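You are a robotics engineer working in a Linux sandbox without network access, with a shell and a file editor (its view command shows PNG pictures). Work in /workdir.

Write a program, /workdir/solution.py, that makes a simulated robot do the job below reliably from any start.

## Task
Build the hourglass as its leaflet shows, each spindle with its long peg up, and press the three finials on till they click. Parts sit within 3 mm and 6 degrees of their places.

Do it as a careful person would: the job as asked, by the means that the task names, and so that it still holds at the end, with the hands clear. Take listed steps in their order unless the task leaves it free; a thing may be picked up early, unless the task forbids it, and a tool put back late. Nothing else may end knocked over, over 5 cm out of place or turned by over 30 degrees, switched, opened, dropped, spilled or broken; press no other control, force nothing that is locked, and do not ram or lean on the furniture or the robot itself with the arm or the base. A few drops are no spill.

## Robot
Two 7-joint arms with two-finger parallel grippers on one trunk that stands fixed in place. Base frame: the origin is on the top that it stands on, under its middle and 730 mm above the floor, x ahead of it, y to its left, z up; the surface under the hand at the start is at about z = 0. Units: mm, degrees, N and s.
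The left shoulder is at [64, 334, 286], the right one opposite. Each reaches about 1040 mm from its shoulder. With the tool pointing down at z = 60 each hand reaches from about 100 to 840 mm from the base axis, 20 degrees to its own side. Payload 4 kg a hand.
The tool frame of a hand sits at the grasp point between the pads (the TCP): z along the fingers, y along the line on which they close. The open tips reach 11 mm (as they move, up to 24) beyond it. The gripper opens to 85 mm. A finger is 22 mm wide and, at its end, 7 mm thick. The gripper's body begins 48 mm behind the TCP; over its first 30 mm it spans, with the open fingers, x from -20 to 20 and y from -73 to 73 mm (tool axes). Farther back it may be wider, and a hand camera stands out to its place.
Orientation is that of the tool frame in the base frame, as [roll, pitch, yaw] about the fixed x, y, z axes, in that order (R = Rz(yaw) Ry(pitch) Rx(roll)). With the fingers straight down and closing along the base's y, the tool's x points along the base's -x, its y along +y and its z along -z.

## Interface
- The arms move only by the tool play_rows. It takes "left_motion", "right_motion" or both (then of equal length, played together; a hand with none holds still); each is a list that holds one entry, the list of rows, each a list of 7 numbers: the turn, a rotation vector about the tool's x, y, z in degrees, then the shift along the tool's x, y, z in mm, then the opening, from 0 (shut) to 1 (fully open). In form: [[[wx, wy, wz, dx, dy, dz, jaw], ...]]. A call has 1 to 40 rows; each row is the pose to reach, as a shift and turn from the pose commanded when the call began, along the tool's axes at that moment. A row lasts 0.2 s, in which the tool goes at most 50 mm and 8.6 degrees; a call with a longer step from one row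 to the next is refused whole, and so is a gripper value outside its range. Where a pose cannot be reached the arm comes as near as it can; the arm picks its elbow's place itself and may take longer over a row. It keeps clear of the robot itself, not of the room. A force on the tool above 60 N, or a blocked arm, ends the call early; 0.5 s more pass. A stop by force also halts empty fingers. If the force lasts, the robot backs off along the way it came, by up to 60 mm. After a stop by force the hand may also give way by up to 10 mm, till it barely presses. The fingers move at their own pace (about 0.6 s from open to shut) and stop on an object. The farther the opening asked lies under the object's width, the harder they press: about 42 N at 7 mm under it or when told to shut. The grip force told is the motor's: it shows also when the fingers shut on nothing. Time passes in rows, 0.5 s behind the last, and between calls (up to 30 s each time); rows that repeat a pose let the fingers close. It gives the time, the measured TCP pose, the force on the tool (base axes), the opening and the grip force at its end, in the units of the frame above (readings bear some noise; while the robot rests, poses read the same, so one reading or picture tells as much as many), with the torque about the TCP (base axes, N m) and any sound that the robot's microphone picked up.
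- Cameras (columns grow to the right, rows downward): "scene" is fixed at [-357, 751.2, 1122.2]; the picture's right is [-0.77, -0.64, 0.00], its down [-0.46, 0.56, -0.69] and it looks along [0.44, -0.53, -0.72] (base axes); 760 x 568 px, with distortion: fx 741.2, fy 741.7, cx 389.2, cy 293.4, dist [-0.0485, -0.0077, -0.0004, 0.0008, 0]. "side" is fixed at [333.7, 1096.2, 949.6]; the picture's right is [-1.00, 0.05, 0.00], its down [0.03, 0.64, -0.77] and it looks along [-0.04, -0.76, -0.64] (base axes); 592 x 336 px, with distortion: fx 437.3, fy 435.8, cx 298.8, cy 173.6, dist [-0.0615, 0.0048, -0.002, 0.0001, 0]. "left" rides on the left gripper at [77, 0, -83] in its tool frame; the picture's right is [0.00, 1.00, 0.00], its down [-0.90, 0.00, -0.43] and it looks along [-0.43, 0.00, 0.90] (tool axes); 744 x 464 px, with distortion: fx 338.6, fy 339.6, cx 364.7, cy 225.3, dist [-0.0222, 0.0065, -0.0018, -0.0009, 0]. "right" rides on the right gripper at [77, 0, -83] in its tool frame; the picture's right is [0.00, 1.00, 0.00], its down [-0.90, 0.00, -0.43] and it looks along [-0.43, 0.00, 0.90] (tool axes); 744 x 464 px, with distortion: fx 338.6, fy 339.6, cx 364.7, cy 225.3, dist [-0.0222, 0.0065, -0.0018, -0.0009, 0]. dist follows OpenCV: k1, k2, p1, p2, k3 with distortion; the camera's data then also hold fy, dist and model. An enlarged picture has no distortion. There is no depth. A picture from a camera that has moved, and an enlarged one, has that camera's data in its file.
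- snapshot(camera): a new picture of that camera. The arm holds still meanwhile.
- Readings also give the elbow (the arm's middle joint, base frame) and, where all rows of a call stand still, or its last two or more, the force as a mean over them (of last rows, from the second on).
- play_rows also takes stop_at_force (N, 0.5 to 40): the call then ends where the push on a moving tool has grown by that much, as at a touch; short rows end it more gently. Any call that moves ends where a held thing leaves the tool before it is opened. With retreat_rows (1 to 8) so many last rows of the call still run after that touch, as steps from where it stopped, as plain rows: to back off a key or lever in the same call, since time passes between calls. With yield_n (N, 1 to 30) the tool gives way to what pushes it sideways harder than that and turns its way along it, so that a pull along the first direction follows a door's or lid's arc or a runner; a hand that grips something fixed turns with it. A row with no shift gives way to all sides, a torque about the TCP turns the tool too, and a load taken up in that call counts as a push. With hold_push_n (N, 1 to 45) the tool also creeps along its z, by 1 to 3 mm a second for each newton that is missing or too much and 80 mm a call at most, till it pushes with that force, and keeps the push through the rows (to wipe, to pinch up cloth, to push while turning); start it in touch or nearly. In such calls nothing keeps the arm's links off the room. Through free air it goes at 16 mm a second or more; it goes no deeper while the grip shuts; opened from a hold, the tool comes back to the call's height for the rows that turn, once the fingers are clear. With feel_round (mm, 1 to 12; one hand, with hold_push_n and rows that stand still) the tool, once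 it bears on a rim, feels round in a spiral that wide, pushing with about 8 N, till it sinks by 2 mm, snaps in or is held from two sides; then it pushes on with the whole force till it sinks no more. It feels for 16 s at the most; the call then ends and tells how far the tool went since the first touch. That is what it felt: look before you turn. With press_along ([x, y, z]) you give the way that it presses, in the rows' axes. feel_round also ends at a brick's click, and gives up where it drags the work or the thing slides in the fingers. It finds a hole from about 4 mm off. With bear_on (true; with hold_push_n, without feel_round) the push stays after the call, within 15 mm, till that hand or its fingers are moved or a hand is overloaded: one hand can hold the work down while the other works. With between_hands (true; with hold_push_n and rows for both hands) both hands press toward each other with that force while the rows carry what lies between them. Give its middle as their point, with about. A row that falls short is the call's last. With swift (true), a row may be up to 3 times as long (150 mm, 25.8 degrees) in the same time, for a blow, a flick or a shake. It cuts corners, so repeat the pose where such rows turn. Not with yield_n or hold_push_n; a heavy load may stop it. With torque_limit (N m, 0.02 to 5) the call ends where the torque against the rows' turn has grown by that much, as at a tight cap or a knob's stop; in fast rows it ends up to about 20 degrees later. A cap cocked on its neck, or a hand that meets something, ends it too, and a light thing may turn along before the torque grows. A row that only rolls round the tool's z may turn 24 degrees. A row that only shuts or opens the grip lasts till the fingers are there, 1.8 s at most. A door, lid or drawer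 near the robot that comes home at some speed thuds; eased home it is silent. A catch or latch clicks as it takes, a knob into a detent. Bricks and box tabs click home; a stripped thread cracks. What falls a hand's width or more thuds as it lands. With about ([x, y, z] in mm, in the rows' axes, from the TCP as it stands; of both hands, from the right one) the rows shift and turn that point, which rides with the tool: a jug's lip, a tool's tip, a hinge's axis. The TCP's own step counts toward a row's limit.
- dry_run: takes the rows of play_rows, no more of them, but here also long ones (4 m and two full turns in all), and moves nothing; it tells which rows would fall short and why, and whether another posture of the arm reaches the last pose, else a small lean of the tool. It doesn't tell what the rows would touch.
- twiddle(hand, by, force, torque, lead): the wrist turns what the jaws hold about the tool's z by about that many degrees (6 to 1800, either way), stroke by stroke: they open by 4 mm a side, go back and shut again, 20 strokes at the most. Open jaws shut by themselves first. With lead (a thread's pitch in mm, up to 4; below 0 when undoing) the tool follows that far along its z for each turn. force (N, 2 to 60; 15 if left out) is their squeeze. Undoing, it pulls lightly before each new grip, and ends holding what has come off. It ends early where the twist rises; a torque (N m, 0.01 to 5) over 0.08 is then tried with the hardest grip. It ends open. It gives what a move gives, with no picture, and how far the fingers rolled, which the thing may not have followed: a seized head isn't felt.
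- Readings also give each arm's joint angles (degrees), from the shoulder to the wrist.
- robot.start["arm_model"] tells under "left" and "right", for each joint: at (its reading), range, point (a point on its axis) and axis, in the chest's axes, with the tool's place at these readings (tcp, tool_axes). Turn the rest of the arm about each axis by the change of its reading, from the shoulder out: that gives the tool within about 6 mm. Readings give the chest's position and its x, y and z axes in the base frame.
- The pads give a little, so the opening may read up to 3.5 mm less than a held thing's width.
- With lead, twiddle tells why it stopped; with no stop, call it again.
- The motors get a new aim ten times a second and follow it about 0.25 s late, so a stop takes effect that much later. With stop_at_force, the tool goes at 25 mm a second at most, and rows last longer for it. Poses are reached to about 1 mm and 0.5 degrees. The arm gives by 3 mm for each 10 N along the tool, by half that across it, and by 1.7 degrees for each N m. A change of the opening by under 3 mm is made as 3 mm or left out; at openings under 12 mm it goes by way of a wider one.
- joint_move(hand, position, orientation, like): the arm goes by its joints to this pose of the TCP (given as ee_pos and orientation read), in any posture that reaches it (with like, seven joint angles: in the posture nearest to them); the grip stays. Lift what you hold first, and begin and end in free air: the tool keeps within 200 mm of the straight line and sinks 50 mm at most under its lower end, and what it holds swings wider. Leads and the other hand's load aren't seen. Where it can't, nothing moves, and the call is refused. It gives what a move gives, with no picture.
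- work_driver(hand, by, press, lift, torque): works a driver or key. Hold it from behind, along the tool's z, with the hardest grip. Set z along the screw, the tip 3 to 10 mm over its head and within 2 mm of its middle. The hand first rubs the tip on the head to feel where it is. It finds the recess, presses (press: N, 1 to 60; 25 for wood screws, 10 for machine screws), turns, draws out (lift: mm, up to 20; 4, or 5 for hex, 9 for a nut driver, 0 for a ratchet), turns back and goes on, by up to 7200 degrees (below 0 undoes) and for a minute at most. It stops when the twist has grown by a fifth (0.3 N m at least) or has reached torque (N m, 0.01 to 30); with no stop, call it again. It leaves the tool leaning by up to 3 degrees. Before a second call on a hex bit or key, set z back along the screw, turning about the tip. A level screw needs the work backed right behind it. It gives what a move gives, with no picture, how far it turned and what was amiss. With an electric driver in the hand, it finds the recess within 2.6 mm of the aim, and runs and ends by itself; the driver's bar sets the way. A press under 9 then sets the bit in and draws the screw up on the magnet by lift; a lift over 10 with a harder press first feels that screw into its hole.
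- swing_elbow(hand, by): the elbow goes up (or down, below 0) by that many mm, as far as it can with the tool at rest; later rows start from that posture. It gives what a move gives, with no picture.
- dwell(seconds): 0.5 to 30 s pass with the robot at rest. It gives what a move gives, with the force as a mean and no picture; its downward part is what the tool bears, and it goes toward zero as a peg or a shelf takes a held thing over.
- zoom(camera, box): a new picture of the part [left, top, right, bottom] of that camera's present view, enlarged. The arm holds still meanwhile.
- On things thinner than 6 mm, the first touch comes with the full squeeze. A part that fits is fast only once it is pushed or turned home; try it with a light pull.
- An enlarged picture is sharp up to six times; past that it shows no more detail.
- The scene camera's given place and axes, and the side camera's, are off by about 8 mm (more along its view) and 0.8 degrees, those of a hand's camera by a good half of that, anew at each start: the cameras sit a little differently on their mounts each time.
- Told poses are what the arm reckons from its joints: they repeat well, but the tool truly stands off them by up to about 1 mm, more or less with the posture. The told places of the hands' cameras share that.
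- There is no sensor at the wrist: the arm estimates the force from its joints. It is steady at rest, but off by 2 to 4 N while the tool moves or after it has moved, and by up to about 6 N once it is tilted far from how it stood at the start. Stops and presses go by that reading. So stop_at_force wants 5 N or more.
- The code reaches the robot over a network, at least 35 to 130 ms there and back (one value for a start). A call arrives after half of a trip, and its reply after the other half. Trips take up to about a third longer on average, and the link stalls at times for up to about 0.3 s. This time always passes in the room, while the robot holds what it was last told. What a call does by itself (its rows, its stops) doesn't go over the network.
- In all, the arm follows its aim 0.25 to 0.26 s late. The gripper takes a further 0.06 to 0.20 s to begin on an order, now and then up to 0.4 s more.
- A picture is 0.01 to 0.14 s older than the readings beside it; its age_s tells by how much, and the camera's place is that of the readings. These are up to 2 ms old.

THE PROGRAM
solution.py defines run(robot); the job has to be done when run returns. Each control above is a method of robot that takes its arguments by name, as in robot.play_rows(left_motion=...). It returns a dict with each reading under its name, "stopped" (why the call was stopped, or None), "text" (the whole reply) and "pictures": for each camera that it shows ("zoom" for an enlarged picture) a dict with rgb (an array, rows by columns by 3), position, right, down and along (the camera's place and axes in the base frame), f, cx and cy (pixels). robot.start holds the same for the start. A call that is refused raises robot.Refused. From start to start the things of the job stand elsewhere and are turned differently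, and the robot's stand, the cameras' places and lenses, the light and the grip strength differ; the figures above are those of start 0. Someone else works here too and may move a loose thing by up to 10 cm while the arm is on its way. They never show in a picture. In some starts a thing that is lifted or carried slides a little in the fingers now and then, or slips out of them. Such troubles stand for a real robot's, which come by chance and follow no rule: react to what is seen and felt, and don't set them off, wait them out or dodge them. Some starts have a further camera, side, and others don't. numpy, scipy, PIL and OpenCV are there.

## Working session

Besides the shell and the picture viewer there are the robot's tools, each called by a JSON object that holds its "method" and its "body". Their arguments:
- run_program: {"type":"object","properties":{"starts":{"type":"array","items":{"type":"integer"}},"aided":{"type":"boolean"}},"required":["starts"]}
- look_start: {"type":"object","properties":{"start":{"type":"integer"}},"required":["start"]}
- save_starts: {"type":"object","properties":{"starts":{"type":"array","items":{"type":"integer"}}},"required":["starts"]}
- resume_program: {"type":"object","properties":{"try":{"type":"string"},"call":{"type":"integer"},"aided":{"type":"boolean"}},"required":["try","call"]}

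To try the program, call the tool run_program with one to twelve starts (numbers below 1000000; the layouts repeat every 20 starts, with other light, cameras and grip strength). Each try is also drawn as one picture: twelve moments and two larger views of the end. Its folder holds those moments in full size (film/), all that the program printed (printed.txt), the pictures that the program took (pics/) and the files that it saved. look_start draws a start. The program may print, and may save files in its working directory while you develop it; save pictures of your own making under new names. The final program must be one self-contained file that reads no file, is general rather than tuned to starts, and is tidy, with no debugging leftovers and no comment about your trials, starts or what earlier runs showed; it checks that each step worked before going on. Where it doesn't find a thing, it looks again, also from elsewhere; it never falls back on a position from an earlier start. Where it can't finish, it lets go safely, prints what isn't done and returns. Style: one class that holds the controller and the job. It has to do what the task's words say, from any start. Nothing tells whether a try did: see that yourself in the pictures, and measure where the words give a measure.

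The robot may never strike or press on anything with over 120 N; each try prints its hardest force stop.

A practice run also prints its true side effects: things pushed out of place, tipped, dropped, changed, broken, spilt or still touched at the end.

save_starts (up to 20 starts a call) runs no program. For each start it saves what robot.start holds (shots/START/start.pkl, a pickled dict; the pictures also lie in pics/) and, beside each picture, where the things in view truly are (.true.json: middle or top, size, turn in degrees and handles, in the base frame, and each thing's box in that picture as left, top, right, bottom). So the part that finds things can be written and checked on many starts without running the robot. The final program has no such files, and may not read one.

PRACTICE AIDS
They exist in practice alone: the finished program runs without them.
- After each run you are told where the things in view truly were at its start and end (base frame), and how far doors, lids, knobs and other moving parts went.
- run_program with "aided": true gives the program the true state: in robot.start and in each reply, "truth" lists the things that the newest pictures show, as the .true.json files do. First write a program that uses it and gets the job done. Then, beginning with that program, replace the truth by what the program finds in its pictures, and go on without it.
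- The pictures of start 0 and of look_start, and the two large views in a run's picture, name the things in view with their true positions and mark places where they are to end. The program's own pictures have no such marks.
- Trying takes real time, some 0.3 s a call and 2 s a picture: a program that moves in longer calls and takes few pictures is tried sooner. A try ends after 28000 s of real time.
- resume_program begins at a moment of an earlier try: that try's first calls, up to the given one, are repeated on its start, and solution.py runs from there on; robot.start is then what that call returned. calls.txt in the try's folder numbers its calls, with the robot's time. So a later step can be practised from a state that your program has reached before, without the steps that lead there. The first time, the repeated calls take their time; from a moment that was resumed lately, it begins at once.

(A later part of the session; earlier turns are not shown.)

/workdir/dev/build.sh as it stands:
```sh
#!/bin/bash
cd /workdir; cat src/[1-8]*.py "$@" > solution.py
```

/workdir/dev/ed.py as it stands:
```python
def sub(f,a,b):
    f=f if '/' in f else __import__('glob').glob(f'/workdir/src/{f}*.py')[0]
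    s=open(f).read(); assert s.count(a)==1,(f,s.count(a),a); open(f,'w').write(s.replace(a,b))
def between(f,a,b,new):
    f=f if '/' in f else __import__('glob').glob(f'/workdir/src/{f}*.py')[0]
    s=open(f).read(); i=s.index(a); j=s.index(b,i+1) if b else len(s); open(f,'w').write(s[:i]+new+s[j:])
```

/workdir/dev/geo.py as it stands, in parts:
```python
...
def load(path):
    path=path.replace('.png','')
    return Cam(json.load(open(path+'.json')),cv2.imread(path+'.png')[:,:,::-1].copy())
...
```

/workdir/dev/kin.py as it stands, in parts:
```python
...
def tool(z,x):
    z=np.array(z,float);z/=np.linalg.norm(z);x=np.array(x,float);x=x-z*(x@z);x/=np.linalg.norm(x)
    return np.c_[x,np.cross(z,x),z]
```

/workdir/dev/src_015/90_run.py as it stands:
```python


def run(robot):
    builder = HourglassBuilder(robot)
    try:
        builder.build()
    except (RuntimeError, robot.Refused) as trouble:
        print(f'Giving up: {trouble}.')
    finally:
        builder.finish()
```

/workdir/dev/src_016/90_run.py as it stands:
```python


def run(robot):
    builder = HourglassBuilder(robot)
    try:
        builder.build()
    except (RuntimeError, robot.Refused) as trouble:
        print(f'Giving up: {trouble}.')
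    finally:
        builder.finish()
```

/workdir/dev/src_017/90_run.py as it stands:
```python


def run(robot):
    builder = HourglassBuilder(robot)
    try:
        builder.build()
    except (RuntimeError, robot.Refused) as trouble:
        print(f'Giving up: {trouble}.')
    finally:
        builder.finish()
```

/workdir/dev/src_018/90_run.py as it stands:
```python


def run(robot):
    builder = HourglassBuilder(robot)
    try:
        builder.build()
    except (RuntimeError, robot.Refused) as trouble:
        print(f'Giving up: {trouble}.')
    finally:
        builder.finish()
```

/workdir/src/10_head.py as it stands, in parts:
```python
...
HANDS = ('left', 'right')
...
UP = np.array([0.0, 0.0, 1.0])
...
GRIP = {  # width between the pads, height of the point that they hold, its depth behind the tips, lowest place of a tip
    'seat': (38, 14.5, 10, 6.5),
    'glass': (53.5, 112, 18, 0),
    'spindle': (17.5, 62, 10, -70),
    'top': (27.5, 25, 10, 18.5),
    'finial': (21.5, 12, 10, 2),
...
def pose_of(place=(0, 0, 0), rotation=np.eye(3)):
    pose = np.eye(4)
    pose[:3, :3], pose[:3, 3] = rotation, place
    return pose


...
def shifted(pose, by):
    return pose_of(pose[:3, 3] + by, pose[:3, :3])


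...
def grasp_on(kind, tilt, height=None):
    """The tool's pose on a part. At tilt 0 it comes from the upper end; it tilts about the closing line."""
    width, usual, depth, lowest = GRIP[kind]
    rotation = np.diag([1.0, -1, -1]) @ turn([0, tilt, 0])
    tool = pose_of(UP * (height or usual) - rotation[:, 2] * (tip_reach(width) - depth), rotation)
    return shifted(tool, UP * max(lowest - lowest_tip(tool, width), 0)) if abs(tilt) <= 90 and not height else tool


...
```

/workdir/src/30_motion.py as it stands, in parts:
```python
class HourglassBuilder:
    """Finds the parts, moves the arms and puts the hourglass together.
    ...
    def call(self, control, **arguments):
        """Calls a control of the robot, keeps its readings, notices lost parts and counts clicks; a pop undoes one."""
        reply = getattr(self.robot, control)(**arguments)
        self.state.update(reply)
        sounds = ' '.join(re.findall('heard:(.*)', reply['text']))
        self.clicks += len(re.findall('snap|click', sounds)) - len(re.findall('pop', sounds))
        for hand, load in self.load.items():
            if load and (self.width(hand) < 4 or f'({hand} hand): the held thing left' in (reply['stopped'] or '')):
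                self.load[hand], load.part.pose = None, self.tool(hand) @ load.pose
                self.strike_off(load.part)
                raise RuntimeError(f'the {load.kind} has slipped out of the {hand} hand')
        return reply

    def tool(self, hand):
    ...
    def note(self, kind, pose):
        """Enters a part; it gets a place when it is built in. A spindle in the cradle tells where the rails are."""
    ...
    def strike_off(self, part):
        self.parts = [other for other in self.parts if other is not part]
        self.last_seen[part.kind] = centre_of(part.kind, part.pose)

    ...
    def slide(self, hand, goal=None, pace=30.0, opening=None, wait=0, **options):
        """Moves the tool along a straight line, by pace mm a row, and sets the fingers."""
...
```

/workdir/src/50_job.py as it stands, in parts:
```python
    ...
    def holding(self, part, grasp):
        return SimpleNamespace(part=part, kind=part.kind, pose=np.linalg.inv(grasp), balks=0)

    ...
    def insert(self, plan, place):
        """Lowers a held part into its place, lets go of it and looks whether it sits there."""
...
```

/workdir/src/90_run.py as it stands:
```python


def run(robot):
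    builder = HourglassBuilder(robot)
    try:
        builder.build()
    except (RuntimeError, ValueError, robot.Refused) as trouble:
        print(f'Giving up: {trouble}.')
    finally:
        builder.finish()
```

{"method": "resume_program", "body": {"try": "028_start106", "call": 165}}

```text
start 106: the program ran to its end; ended at 340 s after 3 calls; force stops 0; side effects: none; picture: runs/030_start106/film.png
truly, at the start (base frame, mm): hourglass foot middle [266.0, 196.0, 11.0], turned 27.0 degrees; cork seat middle [304.0, -381.0, 7.0], turned 133.0 degrees; sand glass middle [350.0, -48.0, 72.0], turned 164.0 degrees; knobbed hourglass top middle [205.0, -180.0, 16.0], turned -94.0 degrees; turned spindle middle [318.0, 438.0, 21.0], turned -81.0 degrees; turned spindle middle [326.0, 388.0, 21.0], turned -81.0 degrees; turned spindle middle [334.0, 339.0, 21.0], turned -81.0 degrees; acorn finial middle [539.0, 129.0, 13.0], turned 157.0 degrees; acorn finial middle [432.0, 117.0, 13.0], turned 107.0 degrees; acorn finial middle [123.0, 272.0, 13.0], turned -169.0 degrees; spindle cradle middle [318.0, 387.0, 9.0], turned -81.0 degrees; turned bowl middle [435.0, 770.0, 28.0], turned -90.0 degrees
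truly, at the end (base frame, mm): hourglass foot middle [266.0, 196.0, 11.0], turned 27.0 degrees; cork seat middle [266.0, 196.0, 24.0], turned -175.0 degrees; sand glass middle [351.0, -52.0, 72.0], turned 166.0 degrees; knobbed hourglass top middle [205.0, -180.0, 16.0], turned -94.0 degrees; turned spindle middle [318.0, 438.0, 21.0], turned -81.0 degrees; turned spindle middle [326.0, 388.0, 21.0], turned -81.0 degrees; turned spindle middle [334.0, 339.0, 21.0], turned -81.0 degrees; acorn finial middle [539.0, 129.0, 13.0], turned 157.0 degrees; acorn finial middle [432.0, 117.0, 13.0], turned 107.0 degrees; acorn finial middle [123.0, 272.0, 13.0], turned -169.0 degrees; hourglass leaflet middle [590.0, -221.0, 133.0], turned -85.0 degrees; spindle cradle middle [318.0, 387.0, 9.0], turned -81.0 degrees
t: 339.4
left_ee_pos: [440.0, 429.4, 400.0]
left_orientation: [179.8, 0.0, -90.2]
left_ft_force: [1.5, -0.1, 0.2]
left_moment: [0.09, 0.15, -0.19]
left_width: 85.2
left_grip_force: 0.0
right_ee_pos: [352.1, -53.4, 172.6]
right_orientation: [179.7, -24.0, -59.9]
right_ft_force: [1.2, -0.1, -2.0]
right_moment: [-0.02, 0.23, 0.03]
right_width: 0.0
right_grip_force: 19.0
stopped (right hand): the held thing left the tool; the commanded pose is now the measured one
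```

{"method": "resume_program", "body": {"try": "028_start106", "call": 190}}

```text
start 106: the program ran to its end; ended at 450 s after 3 calls; force stops 0; side effects: timer glass is still touched; picture: runs/031_start106/film.png
truly, at the start (base frame, mm): hourglass foot middle [266.0, 196.0, 11.0], turned 27.0 degrees; cork seat middle [304.0, -381.0, 7.0], turned 133.0 degrees; sand glass middle [350.0, -48.0, 72.0], turned 164.0 degrees; knobbed hourglass top middle [205.0, -180.0, 16.0], turned -94.0 degrees; turned spindle middle [318.0, 438.0, 21.0], turned -81.0 degrees; turned spindle middle [326.0, 388.0, 21.0], turned -81.0 degrees; turned spindle middle [334.0, 339.0, 21.0], turned -81.0 degrees; acorn finial middle [539.0, 129.0, 13.0], turned 157.0 degrees; acorn finial middle [432.0, 117.0, 13.0], turned 107.0 degrees; acorn finial middle [123.0, 272.0, 13.0], turned -169.0 degrees; spindle cradle middle [318.0, 387.0, 9.0], turned -81.0 degrees; turned bowl middle [435.0, 770.0, 28.0], turned -90.0 degrees
truly, at the end (base frame, mm): hourglass foot middle [266.0, 196.0, 11.0], turned 27.0 degrees; cork seat middle [266.0, 196.0, 24.0], turned -175.0 degrees; sand glass middle [351.0, -52.0, 72.0], turned 166.0 degrees; knobbed hourglass top middle [205.0, -180.0, 16.0], turned -94.0 degrees; turned spindle middle [318.0, 438.0, 21.0], turned -81.0 degrees; turned spindle middle [326.0, 388.0, 21.0], turned -81.0 degrees; turned spindle middle [334.0, 339.0, 21.0], turned -81.0 degrees; acorn finial middle [539.0, 129.0, 13.0], turned 157.0 degrees; acorn finial middle [432.0, 117.0, 13.0], turned 107.0 degrees; acorn finial middle [123.0, 272.0, 13.0], turned -169.0 degrees; hourglass leaflet middle [590.0, -221.0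, 133.0], turned -85.0 degrees; spindle cradle middle [318.0, 387.0, 9.0], turned -81.0 degrees
t: 449.8
left_ee_pos: [412.4, 82.2, 229.9]
left_orientation: [138.0, -7.1, -29.6]
left_ft_force: [0.8, 2.1, 3.3]
left_mean force: [0.88, 2.11, 3.24]
left_moment: [0.04, 0.16, 0.02]
left_width: 85.2
left_grip_force: 0.1
right_ee_pos: [350.9, -52.7, 115.1]
right_orientation: [-179.5, 0.0, -67.8]
right_ft_force: [0.0, 0.2, -1.2]
right_mean force: [0.0, 0.25, -1.19]
right_moment: [-0.15, 0.0, -0.06]
right_width: 53.6
right_grip_force: 35.7
right joints allow a turn about the tool's z of: [130.0, -350.0]
```

{"method": "resume_program", "body": {"try": "028_start108", "call": 308}}

```text
start 108: the program ran to its end; ended at 666 s after 3 calls; force stops 0; side effects: none; picture: runs/032_start108/film.png
truly, at the start (base frame, mm): hourglass foot middle [260.0, -236.0, 11.0], turned 67.0 degrees; cork seat middle [487.0, -458.0, 7.0], turned 135.0 degrees; sand glass middle [399.0, -136.0, 72.0], turned 99.0 degrees; knobbed hourglass top middle [333.0, -409.0, 16.0], turned 127.0 degrees; turned spindle middle [303.0, 222.0, 21.0], turned -72.0 degrees; turned spindle middle [318.0, 174.0, 21.0], turned -72.0 degrees; turned spindle middle [333.0, 126.0, 21.0], turned -72.0 degrees; acorn finial middle [284.0, -13.0, 13.0], turned -178.0 degrees; acorn finial middle [116.0, -117.0, 13.0], turned 88.0 degrees; acorn finial middle [60.0, 89.0, 13.0], turned -65.0 degrees; spindle cradle middle [310.0, 172.0, 9.0], turned -72.0 degrees; hourglass leaflet middle [637.0, -81.0, 133.0], turned -38.0 degrees
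truly, at the end (base frame, mm): hourglass foot middle [260.0, -236.0, 11.0], turned 67.0 degrees; cork seat middle [260.0, -236.0, 24.0], turned 76.0 degrees; sand glass middle [261.0, -236.0, 94.0], turned 15.0 degrees; knobbed hourglass top middle [260.0, -236.0, 178.0], turned 67.0 degrees; turned spindle middle [219.0, -218.0, 100.0], turned 156.0 degrees; turned spindle middle [296.0, -209.0, 100.0], turned -143.0 degrees; turned spindle middle [265.0, -281.0, 100.0], turned -98.0 degrees; acorn finial middle [265.0, -281.0, 191.0], turned -34.0 degrees; acorn finial middle [81.0, -171.0, 13.0], turned 87.0 degrees; acorn finial middle [60.0, 89.0, 13.0], turned -65.0 degrees; spindle cradle middle [310.0, 172.0, 9.0], turned -73.0 degrees
t: 665.8
left_ee_pos: [114.6, -116.8, 26.1]
left_orientation: [179.6, -0.1, -150.3]
left_ft_force: [-1.4, -1.3, 0.2]
left_mean force: [-1.47, -1.25, 0.35]
left_moment: [0.17, -0.28, -0.06]
left_width: 0.0
left_grip_force: 26.4
right_ee_pos: [239.8, -430.3, 400.0]
right_orientation: [-179.8, -0.1, -89.8]
right_ft_force: [-1.0, -0.6, 0.6]
right_mean force: [-0.88, -0.68, 0.67]
right_moment: [0.12, -0.17, 0.09]
right_width: 34.0
right_grip_force: 0.1
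left joints allow a turn about the tool's z of: [160.0, -150.0]
```

```bash
cd /workdir; cp dev/final_028.py solution.py
```

```text
(no output)
```

```bash
cd /workdir; cat > /tmp/e5.py <<'EOF'
import sys; sys.path.insert(0,'/workdir/dev')
from ed import *
sub('30','''                self.load[hand], load.part.pose = None, self.tool(hand) @ load.pose
                self.strike_off(load.part)
                raise RuntimeError(f'the {load.kind} has slipped out of the {hand} hand')
        return reply
''','''                self.lose(hand)
        return reply

    def lose(self, hand):
        """Strikes off a part that has slipped out. The fingers may still touch it, so they open and go straight up."""
        load, self.load[hand], tool = self.load[hand], None, self.tool(hand)
        load.part.pose = tool @ load.pose
        self.strike_off(load.part)
        above = shifted(tool, UP * np.clip(300 - tool[2, 3], 0, 60))
        self.slide(hand, above, pace=10, opening=GRIP[load.kind][0] + 6, wait=2, stop_at_force=10)
        raise RuntimeError(f'the {load.kind} has slipped out of the {hand} hand')
''')
EOF
python /tmp/e5.py
cat > dev/job4.py <<'EOF'

def run(robot):
    B=HourglassBuilder.__new__(HourglassBuilder); B.robot=robot; B.state=dict(robot.start); B.jaw=dict.fromkeys(HANDS,0); B.load=dict.fromkeys(HANDS)
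    B.parts=[]; B.serial=itertools.count(1); B.last_seen={}; B.clicks=0
    p=B.note('glass',pose_of([350,-50,0])); B.load['right']=B.holding(p,grasp_on('glass',24))
    try: B.lose('right')
    except RuntimeError as e: print(e)
    print([l for l in B.state['text'].split('\n') if l.startswith(('right_ee','right_w','stop'))])
    print(B.slide('right',shifted(B.tool('right'),[0,-40,10]))['stopped'])
EOF
dev/build.sh dev/job4.py
```

```text
(no output)
```

{"method": "resume_program", "body": {"try": "028_start106", "call": 163}}

```text
start 106: the program ran to its end; ended at 341 s after 2 calls; force stops 0; side effects: none; picture: runs/033_start106/film.png
truly, at the start (base frame, mm): hourglass foot middle [266.0, 196.0, 11.0], turned 27.0 degrees; cork seat middle [304.0, -381.0, 7.0], turned 133.0 degrees; sand glass middle [350.0, -48.0, 72.0], turned 164.0 degrees; knobbed hourglass top middle [205.0, -180.0, 16.0], turned -94.0 degrees; turned spindle middle [318.0, 438.0, 21.0], turned -81.0 degrees; turned spindle middle [326.0, 388.0, 21.0], turned -81.0 degrees; turned spindle middle [334.0, 339.0, 21.0], turned -81.0 degrees; acorn finial middle [539.0, 129.0, 13.0], turned 157.0 degrees; acorn finial middle [432.0, 117.0, 13.0], turned 107.0 degrees; acorn finial middle [123.0, 272.0, 13.0], turned -169.0 degrees; spindle cradle middle [318.0, 387.0, 9.0], turned -81.0 degrees; turned bowl middle [435.0, 770.0, 28.0], turned -90.0 degrees
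truly, at the end (base frame, mm): hourglass foot middle [266.0, 196.0, 11.0], turned 27.0 degrees; cork seat middle [266.0, 196.0, 24.0], turned -175.0 degrees; sand glass middle [351.0, -52.0, 72.0], turned 166.0 degrees; knobbed hourglass top middle [205.0, -180.0, 16.0], turned -94.0 degrees; turned spindle middle [318.0, 438.0, 21.0], turned -81.0 degrees; turned spindle middle [326.0, 388.0, 21.0], turned -81.0 degrees; turned spindle middle [334.0, 339.0, 21.0], turned -81.0 degrees; acorn finial middle [539.0, 129.0, 13.0], turned 157.0 degrees; acorn finial middle [432.0, 117.0, 13.0], turned 107.0 degrees; acorn finial middle [123.0, 272.0, 13.0], turned -169.0 degrees; hourglass leaflet middle [590.0, -221.0, 133.0], turned -85.0 degrees; spindle cradle middle [318.0, 387.0, 9.0], turned -81.0 degrees
the glass has slipped out of the right hand
['right_ee_pos: [348.0, -49.2, 229.6]', 'right_width: 60.0']
None
```

```bash
cd /workdir; dev/build.sh src/90_run.py; awk 'length>120' solution.py; diff dev/final_028.py solution.py
```

```text
821,823c821
<                 self.load[hand], load.part.pose = None, self.tool(hand) @ load.pose
<                 self.strike_off(load.part)
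<                 raise RuntimeError(f'the {load.kind} has slipped out of the {hand} hand')
---
>                 self.lose(hand)
824a823,831
> 
>     def lose(self, hand):
>         """Strikes off a part that has slipped out. The fingers may still touch it, so they open and go straight up."""
>         load, self.load[hand], tool = self.load[hand], None, self.tool(hand)
>         load.part.pose = tool @ load.pose
>         self.strike_off(load.part)
>         above = shifted(tool, UP * np.clip(300 - tool[2, 3], 0, 60))
>         self.slide(hand, above, pace=10, opening=GRIP[load.kind][0] + 6, wait=2, stop_at_force=10)
>         raise RuntimeError(f'the {load.kind} has slipped out of the {hand} hand')
```

{"method": "run_program", "body": {"starts": [109,110,111,112,113,114,115,116,117,118,119,120]}}

```text
start 109: the program ran to its end; ended at 730 s after 396 calls; force stops 0; side effects: none; picture: runs/034_start109/film.png
truly, at the start (base frame, mm): hourglass foot middle [241.0, -299.0, 11.0], turned -95.0 degrees; cork seat middle [147.0, -456.0, 7.0], turned -61.0 degrees; sand glass middle [114.0, -805.0, 72.0], turned 55.0 degrees; knobbed hourglass top middle [78.0, -594.0, 16.0], turned 105.0 degrees; turned spindle middle [330.0, -73.0, 21.0], turned -92.0 degrees; turned spindle middle [328.0, -123.0, 21.0], turned -92.0 degrees; turned spindle middle [326.0, -173.0, 21.0], turned -92.0 degrees; acorn finial middle [412.0, -312.0, 13.0], turned 5.0 degrees; acorn finial middle [10.0, -124.0, 13.0], turned -152.0 degrees; acorn finial middle [278.0, 22.0, 13.0], turned 45.0 degrees; hourglass leaflet middle [411.0, -684.0, 133.0], turned -104.0 degrees; spindle cradle middle [321.0, -122.0, 9.0], turned -92.0 degrees; turned bowl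 middle [335.0, 270.0, 28.0], turned -90.0 degrees
truly, at the end (base frame, mm): hourglass foot middle [241.0, -299.0, 11.0], turned -96.0 degrees; cork seat middle [241.0, -298.0, 24.0], turned -20.0 degrees; sand glass middle [241.0, -298.0, 94.0], turned -59.0 degrees; knobbed hourglass top middle [241.0, -299.0, 178.0], turned 144.0 degrees; turned spindle middle [215.0, -335.0, 100.0], turned -127.0 degrees; turned spindle middle [286.0, -303.0, 100.0], turned -5.0 degrees; turned spindle middle [222.0, -258.0, 100.0], turned 128.0 degrees; acorn finial middle [222.0, -258.0, 191.0], turned 143.0 degrees; acorn finial middle [286.0, -303.0, 191.0], turned 17.0 degrees; acorn finial middle [215.0, -335.0, 191.0], turned 91.0 degrees; chuck leaflet middle [534.0, 340.0, 133.0], turned -90.0 degrees; hourglass leaflet middle [411.0, -684.0, 133.0], turned -104.0 degrees
The hourglass is built.

start 110: the program ran to its end; ended at 773 s after 419 calls; force stops 0; side effects: none; picture: runs/034_start110/film.png
truly, at the start (base frame, mm): hourglass foot middle [243.0, -263.0, 11.0], turned -167.0 degrees; cork seat middle [161.0, -172.0, 7.0], turned -51.0 degrees; sand glass middle [282.0, -107.0, 72.0], turned -175.0 degrees; knobbed hourglass top middle [451.0, -299.0, 16.0], turned 32.0 degrees; turned spindle middle [223.0, 201.0, 21.0], turned -62.0 degrees; turned spindle middle [246.0, 156.0, 21.0], turned -62.0 degrees; turned spindle middle [269.0, 112.0, 21.0], turned -62.0 degrees; acorn finial middle [127.0, -81.0, 13.0], turned 75.0 degrees; acorn finial middle [23.0, 231.0, 13.0], turned 50.0 degrees; hourglass leaflet middle [648.0, -69.0, 133.0], turned -49.0 degrees
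truly, at the end (base frame, mm): hourglass foot middle [243.0, -263.0, 11.0], turned -167.0 degrees; cork seat middle [243.0, -263.0, 24.0], turned -44.0 degrees; sand glass middle [244.0, -263.0, 94.0], turned 134.0 degrees; knobbed hourglass top middle [243.0, -263.0, 178.0], turned 73.0 degrees; turned spindle middle [253.0, -307.0, 100.0], turned 81.0 degrees; turned spindle middle [200.0, -250.0, 100.0], turned 162.0 degrees; turned spindle middle [276.0, -232.0, 100.0], turned -121.0 degrees; acorn finial middle [276.0, -233.0, 191.0], turned 105.0 degrees; acorn finial middle [200.0, -250.0, 191.0], turned 55.0 degrees; acorn finial middle [253.0, -307.0, 191.0], turned 150.0 degrees; spindle cradle middle [239.0, 153.0, 9.0], turned -62.0 degrees
truly, parts that move: window handle turns from 0 (shut) to 90 (open) degrees: 0 at the start, 0 to 0 on the way, 0 at the end
The hourglass is built.

start 111: the program ran to its end; ended at 774 s after 399 calls; force stops 0; side effects: none; picture: runs/034_start111/film.png
truly, at the start (base frame, mm): hourglass foot middle [612.0, 44.0, 11.0], turned 143.0 degrees; cork seat middle [219.0, -76.0, 7.0], turned 61.0 degrees; sand glass middle [300.0, -325.0, 72.0], turned -11.0 degrees; knobbed hourglass top middle [377.0, -140.0, 16.0], turned -8.0 degrees; turned spindle middle [447.0, 309.0, 21.0], turned -88.0 degrees; turned spindle middle [448.0, 259.0, 21.0], turned -88.0 degrees; turned spindle middle [449.0, 209.0, 21.0], turned -88.0 degrees; acorn finial middle [328.0, -39.0, 13.0], turned 51.0 degrees; acorn finial middle [313.0, 352.0, 13.0], turned -94.0 degrees; acorn finial middle [193.0, 187.0, 13.0], turned -20.0 degrees; spindle cradle middle [440.0, 259.0, 9.0], turned -88.0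 degrees; hourglass leaflet middle [602.0, -326.0, 133.0], turned -95.0 degrees; turned bowl middle [435.0, 670.0, 28.0], turned -90.0 degrees
truly, at the end (base frame, mm): hourglass foot middle [612.0, 44.0, 11.0], turned 142.0 degrees; cork seat middle [612.0, 44.0, 24.0], turned 94.0 degrees; sand glass middle [612.0, 44.0, 94.0], turned 39.0 degrees; knobbed hourglass top middle [613.0, 44.0, 178.0], turned -98.0 degrees; turned spindle middle [596.0, 85.0, 100.0], turned -68.0 degrees; turned spindle middle [657.0, 38.0, 100.0], turned 157.0 degrees; turned spindle middle [585.0, 9.0, 100.0], turned -115.0 degrees; acorn finial middle [585.0, 9.0, 191.0], turned 35.0 degrees; acorn finial middle [657.0, 38.0, 191.0], turned 54.0 degrees; acorn finial middle [596.0, 85.0, 191.0], turned 151.0 degrees; hourglass leaflet middle [602.0, -326.0, 133.0], turned -95.0 degrees; spindle cradle middle [440.0, 259.0, 9.0], turned -88.0 degrees; turned bowl middle [435.0, 670.0, 28.0], turned -90.0 degrees
Setback: the foot had to be looked for.
The hourglass is built.

start 112: the program ran to its end; ended at 746 s after 381 calls; force stops 0; side effects: none; picture: runs/034_start112/film.png
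truly, at the start (base frame, mm): hourglass foot middle [228.0, -325.0, 11.0], turned 150.0 degrees; cork seat middle [383.0, -101.0, 7.0], turned 18.0 degrees; sand glass middle [438.0, -464.0, 72.0], turned 100.0 degrees; knobbed hourglass top middle [481.0, -267.0, 16.0], turned -88.0 degrees; turned spindle middle [204.0, 30.0, 21.0], turned -55.0 degrees; turned spindle middle [232.0, -11.0, 21.0], turned -55.0 degrees; turned spindle middle [261.0, -52.0, 21.0], turned -55.0 degrees; acorn finial middle [395.0, 124.0, 13.0], turned -82.0 degrees; acorn finial middle [70.0, 119.0, 13.0], turned 66.0 degrees; acorn finial middle [284.0, -161.0, 13.0], turned -121.0 degrees; spindle cradle middle [226.0, -15.0, 9.0], turned -55.0 degrees; hourglass leaflet middle [622.0, -61.0, 133.0], turned -45.0 degrees
truly, at the end (base frame, mm): hourglass foot middle [228.0, -325.0, 11.0], turned 150.0 degrees; cork seat middle [228.0, -325.0, 24.0], turned 59.0 degrees; sand glass middle [228.0, -325.0, 94.0], turned 41.0 degrees; knobbed hourglass top middle [228.0, -325.0, 178.0], turned 150.0 degrees; turned spindle middle [206.0, -286.0, 100.0], turned 135.0 degrees; turned spindle middle [206.0, -364.0, 100.0], turned 44.0 degrees; turned spindle middle [273.0, -325.0, 100.0], turned 0.0 degrees; acorn finial middle [274.0, -325.0, 191.0], turned 114.0 degrees; acorn finial middle [205.0, -286.0, 191.0], turned -133.0 degrees; acorn finial middle [206.0, -364.0, 191.0], turned -101.0 degrees
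truly, parts that move: window sash turns from 0 (shut) to 80 (open) degrees: 0 at the start, 0 to 0 on the way, 0 at the end
The hourglass is built.

start 113: the program ran to its end; ended at 858 s after 455 calls; force stops 0; side effects: none; picture: runs/034_start113/film.png
truly, at the start (base frame, mm): hourglass foot middle [354.0, -126.0, 11.0], turned -70.0 degrees; cork seat middle [172.0, -230.0, 7.0], turned -96.0 degrees; sand glass middle [200.0, -296.0, 72.0], turned -100.0 degrees; knobbed hourglass top middle [389.0, -450.0, 16.0], turned 15.0 degrees; turned spindle middle [484.0, 168.0, 21.0], turned -79.0 degrees; turned spindle middle [493.0, 119.0, 21.0], turned -79.0 degrees; turned spindle middle [502.0, 70.0, 21.0], turned -79.0 degrees; acorn finial middle [201.0, -98.0, 13.0], turned -30.0 degrees; acorn finial middle [248.0, 258.0, 13.0], turned 129.0 degrees; acorn finial middle [211.0, 58.0, 13.0], turned -35.0 degrees; hourglass leaflet middle [605.0, -286.0, 133.0], turned -94.0 degrees; spindle cradle middle [485.0, 118.0, 9.0], turned -79.0 degrees
truly, at the end (base frame, mm): hourglass foot middle [354.0, -126.0, 11.0], turned -70.0 degrees; cork seat middle [354.0, -126.0, 24.0], turned -65.0 degrees; sand glass middle [354.0, -126.0, 94.0], turned -98.0 degrees; knobbed hourglass top middle [354.0, -126.0, 178.0], turned 50.0 degrees; turned spindle middle [319.0, -97.0, 100.0], turned -55.0 degrees; turned spindle middle [346.0, -170.0, 100.0], turned 79.0 degrees; turned spindle middle [396.0, -111.0, 100.0], turned -161.0 degrees; acorn finial middle [396.0, -111.0, 191.0], turned 121.0 degrees; acorn finial middle [346.0, -170.0, 191.0], turned -54.0 degrees; acorn finial middle [319.0, -97.0, 191.0], turned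 32.0 degrees; turned bowl middle [435.0, 570.0, 28.0], turned -90.0 degrees; chuck leaflet middle [634.0, 640.0, 133.0], turned -90.0 degrees; centring plug middle [280.0, 575.0, 13.0], turned -90.0 degrees
Setback: the finial has slipped out of the right hand.
The hourglass is built.

start 114: the program ran to its end; ended at 673 s after 350 calls; force stops 0; side effects: none; picture: runs/034_start114/film.png
truly, at the start (base frame, mm): hourglass foot middle [395.0, -559.0, 11.0], turned -69.0 degrees; cork seat middle [240.0, -552.0, 7.0], turned 156.0 degrees; sand glass middle [166.0, -688.0, 72.0], turned -49.0 degrees; knobbed hourglass top middle [284.0, -841.0, 16.0], turned -154.0 degrees; turned spindle middle [322.0, -105.0, 21.0], turned -121.0 degrees; turned spindle middle [296.0, -148.0, 21.0], turned -121.0 degrees; turned spindle middle [271.0, -191.0, 21.0], turned -121.0 degrees; acorn finial middle [235.0, -429.0, 13.0], turned -163.0 degrees; acorn finial middle [322.0, -333.0, 13.0], turned 66.0 degrees; acorn finial middle [369.0, -444.0, 13.0], turned -112.0 degrees; hourglass leaflet middle [628.0, -684.0, 133.0], turned -89.0 degrees; turned bowl middle [435.0, 270.0, 28.0], turned -90.0 degrees; chuck leaflet middle [634.0, 340.0, 133.0], turned -90.0 degrees; spindle cradle middle [290.0, -145.0, 9.0], turned -121.0 degrees
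truly, at the end (base frame, mm): hourglass foot middle [395.0, -560.0, 11.0], turned -69.0 degrees; cork seat middle [395.0, -560.0, 24.0], turned 159.0 degrees; sand glass middle [395.0, -559.0, 94.0], turned -11.0 degrees; knobbed hourglass top middle [395.0, -560.0, 178.0], turned 51.0 degrees; turned spindle middle [361.0, -531.0, 100.0], turned -40.0 degrees; turned spindle middle [437.0, -544.0, 100.0], turned 35.0 degrees; turned spindle middle [388.0, -604.0, 100.0], turned 65.0 degrees; acorn finial middle [361.0, -532.0, 191.0], turned 176.0 degrees; acorn finial middle [438.0, -544.0, 191.0], turned -90.0 degrees; acorn finial middle [387.0, -604.0, 191.0], turned 3.0 degrees; chuck leaflet middle [634.0, 340.0, 133.0], turned -90.0 degrees; turned bowl middle [435.0, 270.0, 28.0], turned -90.0 degrees; centring plug middle [280.0, 275.0, 13.0], turned -90.0 degrees; hourglass leaflet middle [628.0, -684.0, 133.0], turned -89.0 degrees
Setback: neither hand can get at the top.
Setback: neither hand can get at the top.
Setback: neither hand can get at the top.
Setback: neither hand can get at the top.
The hourglass is built.

start 115: the program ran to its end; ended at 953 s after 478 calls; force stops 0; side effects: none; picture: runs/034_start115/film.png
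truly, at the start (base frame, mm): hourglass foot middle [493.0, -1.0, 11.0], turned 69.0 degrees; cork seat middle [116.0, -144.0, 7.0], turned 31.0 degrees; sand glass middle [243.0, -197.0, 72.0], turned -143.0 degrees; knobbed hourglass top middle [196.0, -348.0, 16.0], turned -164.0 degrees; turned spindle middle [318.0, 251.0, 21.0], turned -92.0 degrees; turned spindle middle [316.0, 201.0, 21.0], turned -92.0 degrees; turned spindle middle [314.0, 151.0, 21.0], turned -92.0 degrees; acorn finial middle [177.0, 195.0, 13.0], turned -126.0 degrees; acorn finial middle [197.0, -119.0, 13.0], turned 29.0 degrees; acorn finial middle [342.0, -51.0, 13.0], turned -86.0 degrees; hourglass leaflet middle [469.0, -347.0, 133.0], turned -81.0 degrees; spindle cradle middle [308.0, 201.0, 9.0], turned -92.0 degrees
truly, at the end (base frame, mm): hourglass foot middle [493.0, -2.0, 11.0], turned 69.0 degrees; cork seat middle [493.0, -2.0, 24.0], turned 84.0 degrees; sand glass middle [171.0, -254.0, 27.0], turned -52.0 degrees; knobbed hourglass top middle [493.0, -1.0, 178.0], turned -171.0 degrees; turned spindle middle [451.0, 14.0, 100.0], turned 159.0 degrees; turned spindle middle [528.0, 27.0, 100.0], turned -124.0 degrees; turned spindle middle [500.0, -46.0, 100.0], turned -41.0 degrees; acorn finial middle [451.0, 14.0, 191.0], turned -160.0 degrees; acorn finial middle [528.0, 27.0, 191.0], turned -129.0 degrees; acorn finial middle [500.0, -46.0, 191.0], turned -38.0 degrees; hourglass leaflet middle [469.0, -347.0, 133.0], turned -81.0 degrees; chuck leaflet middle [584.0, 690.0, 133.0], turned -90.0 degrees
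Setback: the left hand has missed the seat.
Setback: the glass has slipped out of the left hand.
Setback: the spindle has slipped out of the right hand.
Setback: there is no spot to set the spindle on.
Setback: there is no spot to set the spindle on.
Setback: there is no spot to set the spindle on.
Setback: the spindle does not come to rest in its place.
The hourglass is built.

start 116: the program ran to its end; ended at 882 s after 449 calls; force stops 0; side effects: none; picture: runs/034_start116/film.png
truly, at the start (base frame, mm): hourglass foot middle [340.0, -161.0, 11.0], turned -159.0 degrees; cork seat middle [97.0, -190.0, 7.0], turned 28.0 degrees; sand glass middle [177.0, -287.0, 72.0], turned -127.0 degrees; knobbed hourglass top middle [289.0, -446.0, 16.0], turned 9.0 degrees; turned spindle middle [380.0, 231.0, 21.0], turned -109.0 degrees; turned spindle middle [364.0, 184.0, 21.0], turned -109.0 degrees; turned spindle middle [348.0, 137.0, 21.0], turned -109.0 degrees; acorn finial middle [140.0, -19.0, 13.0], turned 164.0 degrees; acorn finial middle [253.0, 2.0, 13.0], turned 128.0 degrees; acorn finial middle [204.0, -212.0, 13.0], turned -88.0 degrees; spindle cradle middle [357.0, 186.0, 9.0], turned -109.0 degrees; hourglass leaflet middle [534.0, -360.0, 133.0], turned -90.0 degrees
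truly, at the end (base frame, mm): hourglass foot middle [340.0, -161.0, 11.0], turned -159.0 degrees; cork seat middle [340.0, -162.0, 24.0], turned 62.0 degrees; sand glass middle [339.0, -161.0, 94.0], turned -123.0 degrees; knobbed hourglass top middle [340.0, -162.0, 178.0], turned 81.0 degrees; turned spindle middle [295.0, -154.0, 100.0], turned -25.0 degrees; turned spindle middle [356.0, -204.0, 100.0], turned 111.0 degrees; turned spindle middle [368.0, -126.0, 100.0], turned 51.0 degrees; acorn finial middle [356.0, -204.0, 191.0], turned 73.0 degrees; acorn finial middle [295.0, -154.0, 191.0], turned 168.0 degrees; acorn finial middle [368.0, -126.0, 191.0], turned 152.0 degrees; hourglass leaflet middle [534.0, -360.0, 133.0], turned -90.0 degrees; chuck leaflet middle [534.0, 640.0, 133.0], turned -90.0 degrees; turned bowl middle [335.0, 570.0, 28.0], turned -90.0 degrees
truly, parts that move: window sash turns from 0 (shut) to 80 (open) degrees: 0 at the start, 0 to 0 on the way, 0 at the end
Setback: the right hand has missed the finial.
The hourglass is built.

start 117: the program ran to its end; ended at 761 s after 429 calls; force stops 0; side effects: none; picture: runs/034_start117/film.png
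truly, at the start (base frame, mm): hourglass foot middle [263.0, -122.0, 11.0], turned 23.0 degrees; cork seat middle [239.0, -317.0, 7.0], turned 103.0 degrees; sand glass middle [401.0, -112.0, 72.0], turned 53.0 degrees; knobbed hourglass top middle [379.0, -338.0, 16.0], turned -120.0 degrees; turned spindle middle [485.0, 305.0, 21.0], turned -79.0 degrees; turned spindle middle [494.0, 256.0, 21.0], turned -79.0 degrees; turned spindle middle [504.0, 207.0, 21.0], turned -79.0 degrees; acorn finial middle [300.0, 152.0, 13.0], turned -136.0 degrees; acorn finial middle [274.0, 32.0, 13.0], turned -98.0 degrees; acorn finial middle [391.0, -26.0, 13.0], turned 23.0 degrees; spindle cradle middle [487.0, 254.0, 9.0], turned -79.0 degrees; hourglass leaflet middle [584.0, -260.0, 133.0], turned -90.0 degrees
truly, at the end (base frame, mm): hourglass foot middle [262.0, -122.0, 11.0], turned 23.0 degrees; cork seat middle [262.0, -122.0, 24.0], turned 134.0 degrees; sand glass middle [263.0, -122.0, 94.0], turned 25.0 degrees; knobbed hourglass top middle [262.0, -122.0, 178.0], turned -96.0 degrees; turned spindle middle [236.0, -158.0, 100.0], turned 54.0 degrees; turned spindle middle [307.0, -127.0, 100.0], turned 174.0 degrees; turned spindle middle [244.0, -81.0, 100.0], turned -80.0 degrees; acorn finial middle [307.0, -127.0, 191.0], turned -84.0 degrees; acorn finial middle [236.0, -158.0, 191.0], turned 53.0 degrees; acorn finial middle [244.0, -81.0, 191.0], turned 147.0 degrees; spindle cradle middle [487.0, 254.0, 9.0], turned -79.0 degrees; hourglass leaflet middle [584.0, -260.0, 133.0], turned -90.0 degrees; turned bowl middle [385.0, 670.0, 28.0], turned -90.0 degrees
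Setback: the left hand has missed the seat.
The hourglass is built.

start 118: the program ran to its end; ended at 677 s after 396 calls; force stops 0; side effects: none; picture: runs/034_start118/film.png
truly, at the start (base frame, mm): hourglass foot middle [424.0, -44.0, 11.0], turned -80.0 degrees; cork seat middle [276.0, 70.0, 7.0], turned 162.0 degrees; sand glass middle [160.0, -313.0, 72.0], turned -79.0 degrees; knobbed hourglass top middle [291.0, -269.0, 16.0], turned -65.0 degrees; turned spindle middle [474.0, 177.0, 21.0], turned -80.0 degrees; turned spindle middle [483.0, 128.0, 21.0], turned -80.0 degrees; turned spindle middle [492.0, 79.0, 21.0], turned -80.0 degrees; acorn finial middle [341.0, 168.0, 13.0], turned 175.0 degrees; acorn finial middle [416.0, 279.0, 13.0], turned -174.0 degrees; acorn finial middle [208.0, 66.0, 13.0], turned 116.0 degrees; spindle cradle middle [475.0, 127.0, 9.0], turned -80.0 degrees; hourglass leaflet middle [626.0, -268.0, 133.0], turned -88.0 degrees
truly, at the end (base frame, mm): hourglass foot middle [424.0, -44.0, 11.0], turned -80.0 degrees; cork seat middle [424.0, -44.0, 24.0], turned 166.0 degrees; sand glass middle [424.0, -44.0, 94.0], turned -72.0 degrees; knobbed hourglass top middle [424.0, -44.0, 178.0], turned 39.0 degrees; turned spindle middle [408.0, -86.0, 100.0], turned 69.0 degrees; turned spindle middle [395.0, -9.0, 100.0], turned -65.0 degrees; turned spindle middle [468.0, -36.0, 100.0], turned 9.0 degrees; acorn finial middle [468.0, -36.0, 191.0], turned -138.0 degrees; acorn finial middle [408.0, -86.0, 191.0], turned 94.0 degrees; acorn finial middle [395.0, -9.0, 191.0], turned 100.0 degrees; hourglass leaflet middle [626.0, -268.0, 133.0], turned -88.0 degrees; turned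 bowl middle [435.0, 670.0, 28.0], turned -90.0 degrees
The hourglass is built.

start 119: the program ran to its end; ended at 736 s after 412 calls; force stops 0; side effects: none; picture: runs/034_start119/film.png
truly, at the start (base frame, mm): hourglass foot middle [417.0, -46.0, 11.0], turned -116.0 degrees; cork seat middle [216.0, -24.0, 7.0], turned -177.0 degrees; sand glass middle [352.0, -406.0, 72.0], turned -161.0 degrees; knobbed hourglass top middle [422.0, -260.0, 16.0], turned -13.0 degrees; turned spindle middle [458.0, 254.0, 21.0], turned -68.0 degrees; turned spindle middle [477.0, 207.0, 21.0], turned -68.0 degrees; turned spindle middle [495.0, 161.0, 21.0], turned -68.0 degrees; acorn finial middle [289.0, -87.0, 13.0], turned -166.0 degrees; acorn finial middle [228.0, -94.0, 13.0], turned 69.0 degrees; acorn finial middle [174.0, 114.0, 13.0], turned -127.0 degrees; hourglass leaflet middle [619.0, -269.0, 133.0], turned -91.0 degrees; spindle cradle middle [470.0, 205.0, 9.0], turned -68.0 degrees
truly, at the end (base frame, mm): hourglass foot middle [417.0, -46.0, 11.0], turned -116.0 degrees; cork seat middle [417.0, -45.0, 24.0], turned -154.0 degrees; sand glass middle [416.0, -45.0, 94.0], turned -153.0 degrees; knobbed hourglass top middle [417.0, -46.0, 178.0], turned 4.0 degrees; turned spindle middle [380.0, -71.0, 100.0], turned -161.0 degrees; turned spindle middle [458.0, -65.0, 100.0], turned 155.0 degrees; turned spindle middle [414.0, -1.0, 100.0], turned 95.0 degrees; acorn finial middle [414.0, -1.0, 191.0], turned 139.0 degrees; acorn finial middle [380.0, -71.0, 191.0], turned 139.0 degrees; acorn finial middle [458.0, -65.0, 191.0], turned -18.0 degrees; hourglass leaflet middle [619.0, -269.0, 133.0], turned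 -91.0 degrees
The hourglass is built.

start 120: the program ran to its end; ended at 663 s after 359 calls; force stops 0; side effects: none; picture: runs/034_start120/film.png
truly, at the start (base frame, mm): hourglass foot middle [153.0, -100.0, 11.0], turned -11.0 degrees; cork seat middle [288.0, -281.0, 7.0], turned 142.0 degrees; sand glass middle [206.0, -271.0, 72.0], turned -70.0 degrees; knobbed hourglass top middle [343.0, -102.0, 16.0], turned -147.0 degrees; turned spindle middle [456.0, 268.0, 21.0], turned -122.0 degrees; turned spindle middle [429.0, 225.0, 21.0], turned -122.0 degrees; turned spindle middle [403.0, 183.0, 21.0], turned -122.0 degrees; acorn finial middle [281.0, 355.0, 13.0], turned 73.0 degrees; acorn finial middle [305.0, 464.0, 13.0], turned -13.0 degrees; acorn finial middle [208.0, 9.0, 13.0], turned -36.0 degrees; hourglass leaflet middle [558.0, -257.0, 133.0], turned -89.0 degrees; spindle cradle middle [423.0, 229.0, 9.0], turned -122.0 degrees
truly, at the end (base frame, mm): hourglass foot middle [153.0, -100.0, 11.0], turned -11.0 degrees; cork seat middle [153.0, -100.0, 24.0], turned -161.0 degrees; sand glass middle [152.0, -100.0, 94.0], turned -91.0 degrees; knobbed hourglass top middle [153.0, -100.0, 178.0], turned -11.0 degrees; turned spindle middle [111.0, -115.0, 100.0], turned 4.0 degrees; turned spindle middle [187.0, -129.0, 100.0], turned 139.0 degrees; turned spindle middle [162.0, -56.0, 100.0], turned -101.0 degrees; acorn finial middle [162.0, -56.0, 191.0], turned -5.0 degrees; acorn finial middle [111.0, -115.0, 191.0], turned -144.0 degrees; acorn finial middle [187.0, -129.0, 191.0], turned -169.0 degrees; hourglass leaflet middle [558.0, -257.0, 133.0], turned -89.0 degrees; spindle cradle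 middle [423.0, 229.0, 9.0], turned -122.0 degrees
The hourglass is built.
```

```bash
cd /workdir; cp solution.py dev/final_034.py; awk '{print $1":"substr($4,1,1)}' runs/034_start115/calls.txt | sed -n '125,330p' | tr '\n' ' '; echo; ls runs/034_start115/pics | grep png | tr '\n' ' ' | cut -c1-2500
```

```text
125:z 126:j 127:p 128:s 129:z 130:j 131:p 132:s 133:z 134:j 135:p 136:s 137:p 138:p 139:p 140:p 141:p 142:p 143:p 144:j 145:j 146:j 147:j 148:j 149:j 150:p 151:s 152:p 153:s 154:p 155:s 156:j 157:p 158:s 159:j 160:p 161:s 162:j 163:j 164:j 165:j 166:p 167:s 168:p 169:p 170:p 171:p 172:p 173:p 174:j 175:j 176:j 177:j 178:p 179:z 180:z 181:p 182:p 183:p 184:p 185:p 186:z 187:j 188:j 189:j 190:j 191:p 192:s 193:p 194:p 195:p 196:p 197:p 198:p 199:p 200:j 201:j 202:j 203:j 204:p 205:s 206:p 207:s 208:p 209:s 210:j 211:p 212:s 213:p 214:p 215:p 216:p 217:p 218:p 219:j 220:j 221:j 222:p 223:z 224:p 225:p 226:p 227:p 228:p 229:j 230:p 231:j 232:j 233:j 234:j 235:j 236:j 237:j 238:j 239:p 240:s 241:p 242:s 243:p 244:s 245:j 246:p 247:s 248:j 249:p 250:s 251:j 252:j 253:j 254:j 255:p 256:s 257:p 258:p 259:p 260:p 261:p 262:p 263:j 264:j 265:j 266:p 267:z 268:p 269:p 270:p 271:p 272:p 273:j 274:j 275:j 276:j 277:p 278:z 279:z 280:p 281:p 282:p 283:p 284:p 285:p 286:z 287:j 288:j 289:j 290:j 291:p 292:s 293:p 294:p 295:p 296:p 297:p 298:p 299:j 300:j 301:j 302:p 303:z 304:p 305:p 306:p 307:p 308:p 309:j 310:j 311:j 312:p 313:z 314:z 315:p 316:p 317:p 318:p 319:p 320:p 321:j 322:j 323:p 324:z 325:z 326:p 327:p 328:p 329:p 330:p 
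000_left.png 000_right.png 000_scene.png 000_side.png 009_left.png 011_left.png 013_left.png 019_right.png 021_right.png 023_right.png 028_left.png 030_left.png 033_left.png 036_left.png 039_left.png 041_left.png 045_left.png 047_left.png 049_left.png 053_right.png 055_right.png 057_right.png 061_right.png 063_right.png 065_right.png 070_left.png 072_left.png 075_left.png 080_right.png 082_right.png 084_right.png 088_right.png 090_right.png 092_right.png 096_right.png 098_right.png 100_right.png 104_left.png 106_left.png 108_left.png 112_right.png 114_right.png 116_right.png 121_left.png 122_zoom.png 126_left.png 127_zoom.png 130_left.png 131_zoom.png 135_left.png 136_zoom.png 141_right.png 142_zoom.png 146_right.png 147_zoom.png 150_right.png 151_zoom.png 155_right.png 156_zoom.png 160_left.png 177_right.png 179_right.png 181_right.png 184_right.png 188_right.png 195_left.png 208_zoom.png 209_zoom.png 215_zoom.png 222_left.png 236_right.png 238_right.png 240_right.png 244_left.png 256_zoom.png 274_left.png 276_left.png 278_left.png 282_left.png 285_left.png 292_right.png 304_zoom.png 316_zoom.png 317_zoom.png 324_zoom.png 330_right.png 342_zoom.png 353_zoom.png 354_zoom.png 365_zoom.png 366_zoom.png 373_zoom.png 380_right.png 391_zoom.png 404_zoom.png 405_zoom.png 411_zoom.png 424_left.png 435_zoom.png 436_zoom.png 443_zoom.png 448_left.png 460_zoom.png 461_zoom.png 469_zoom.png 472_zoom.png 482_left.png 493_zoom.png 494_zoom.png 507_right.png 517_zoom.png 518_zoom.png 
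```

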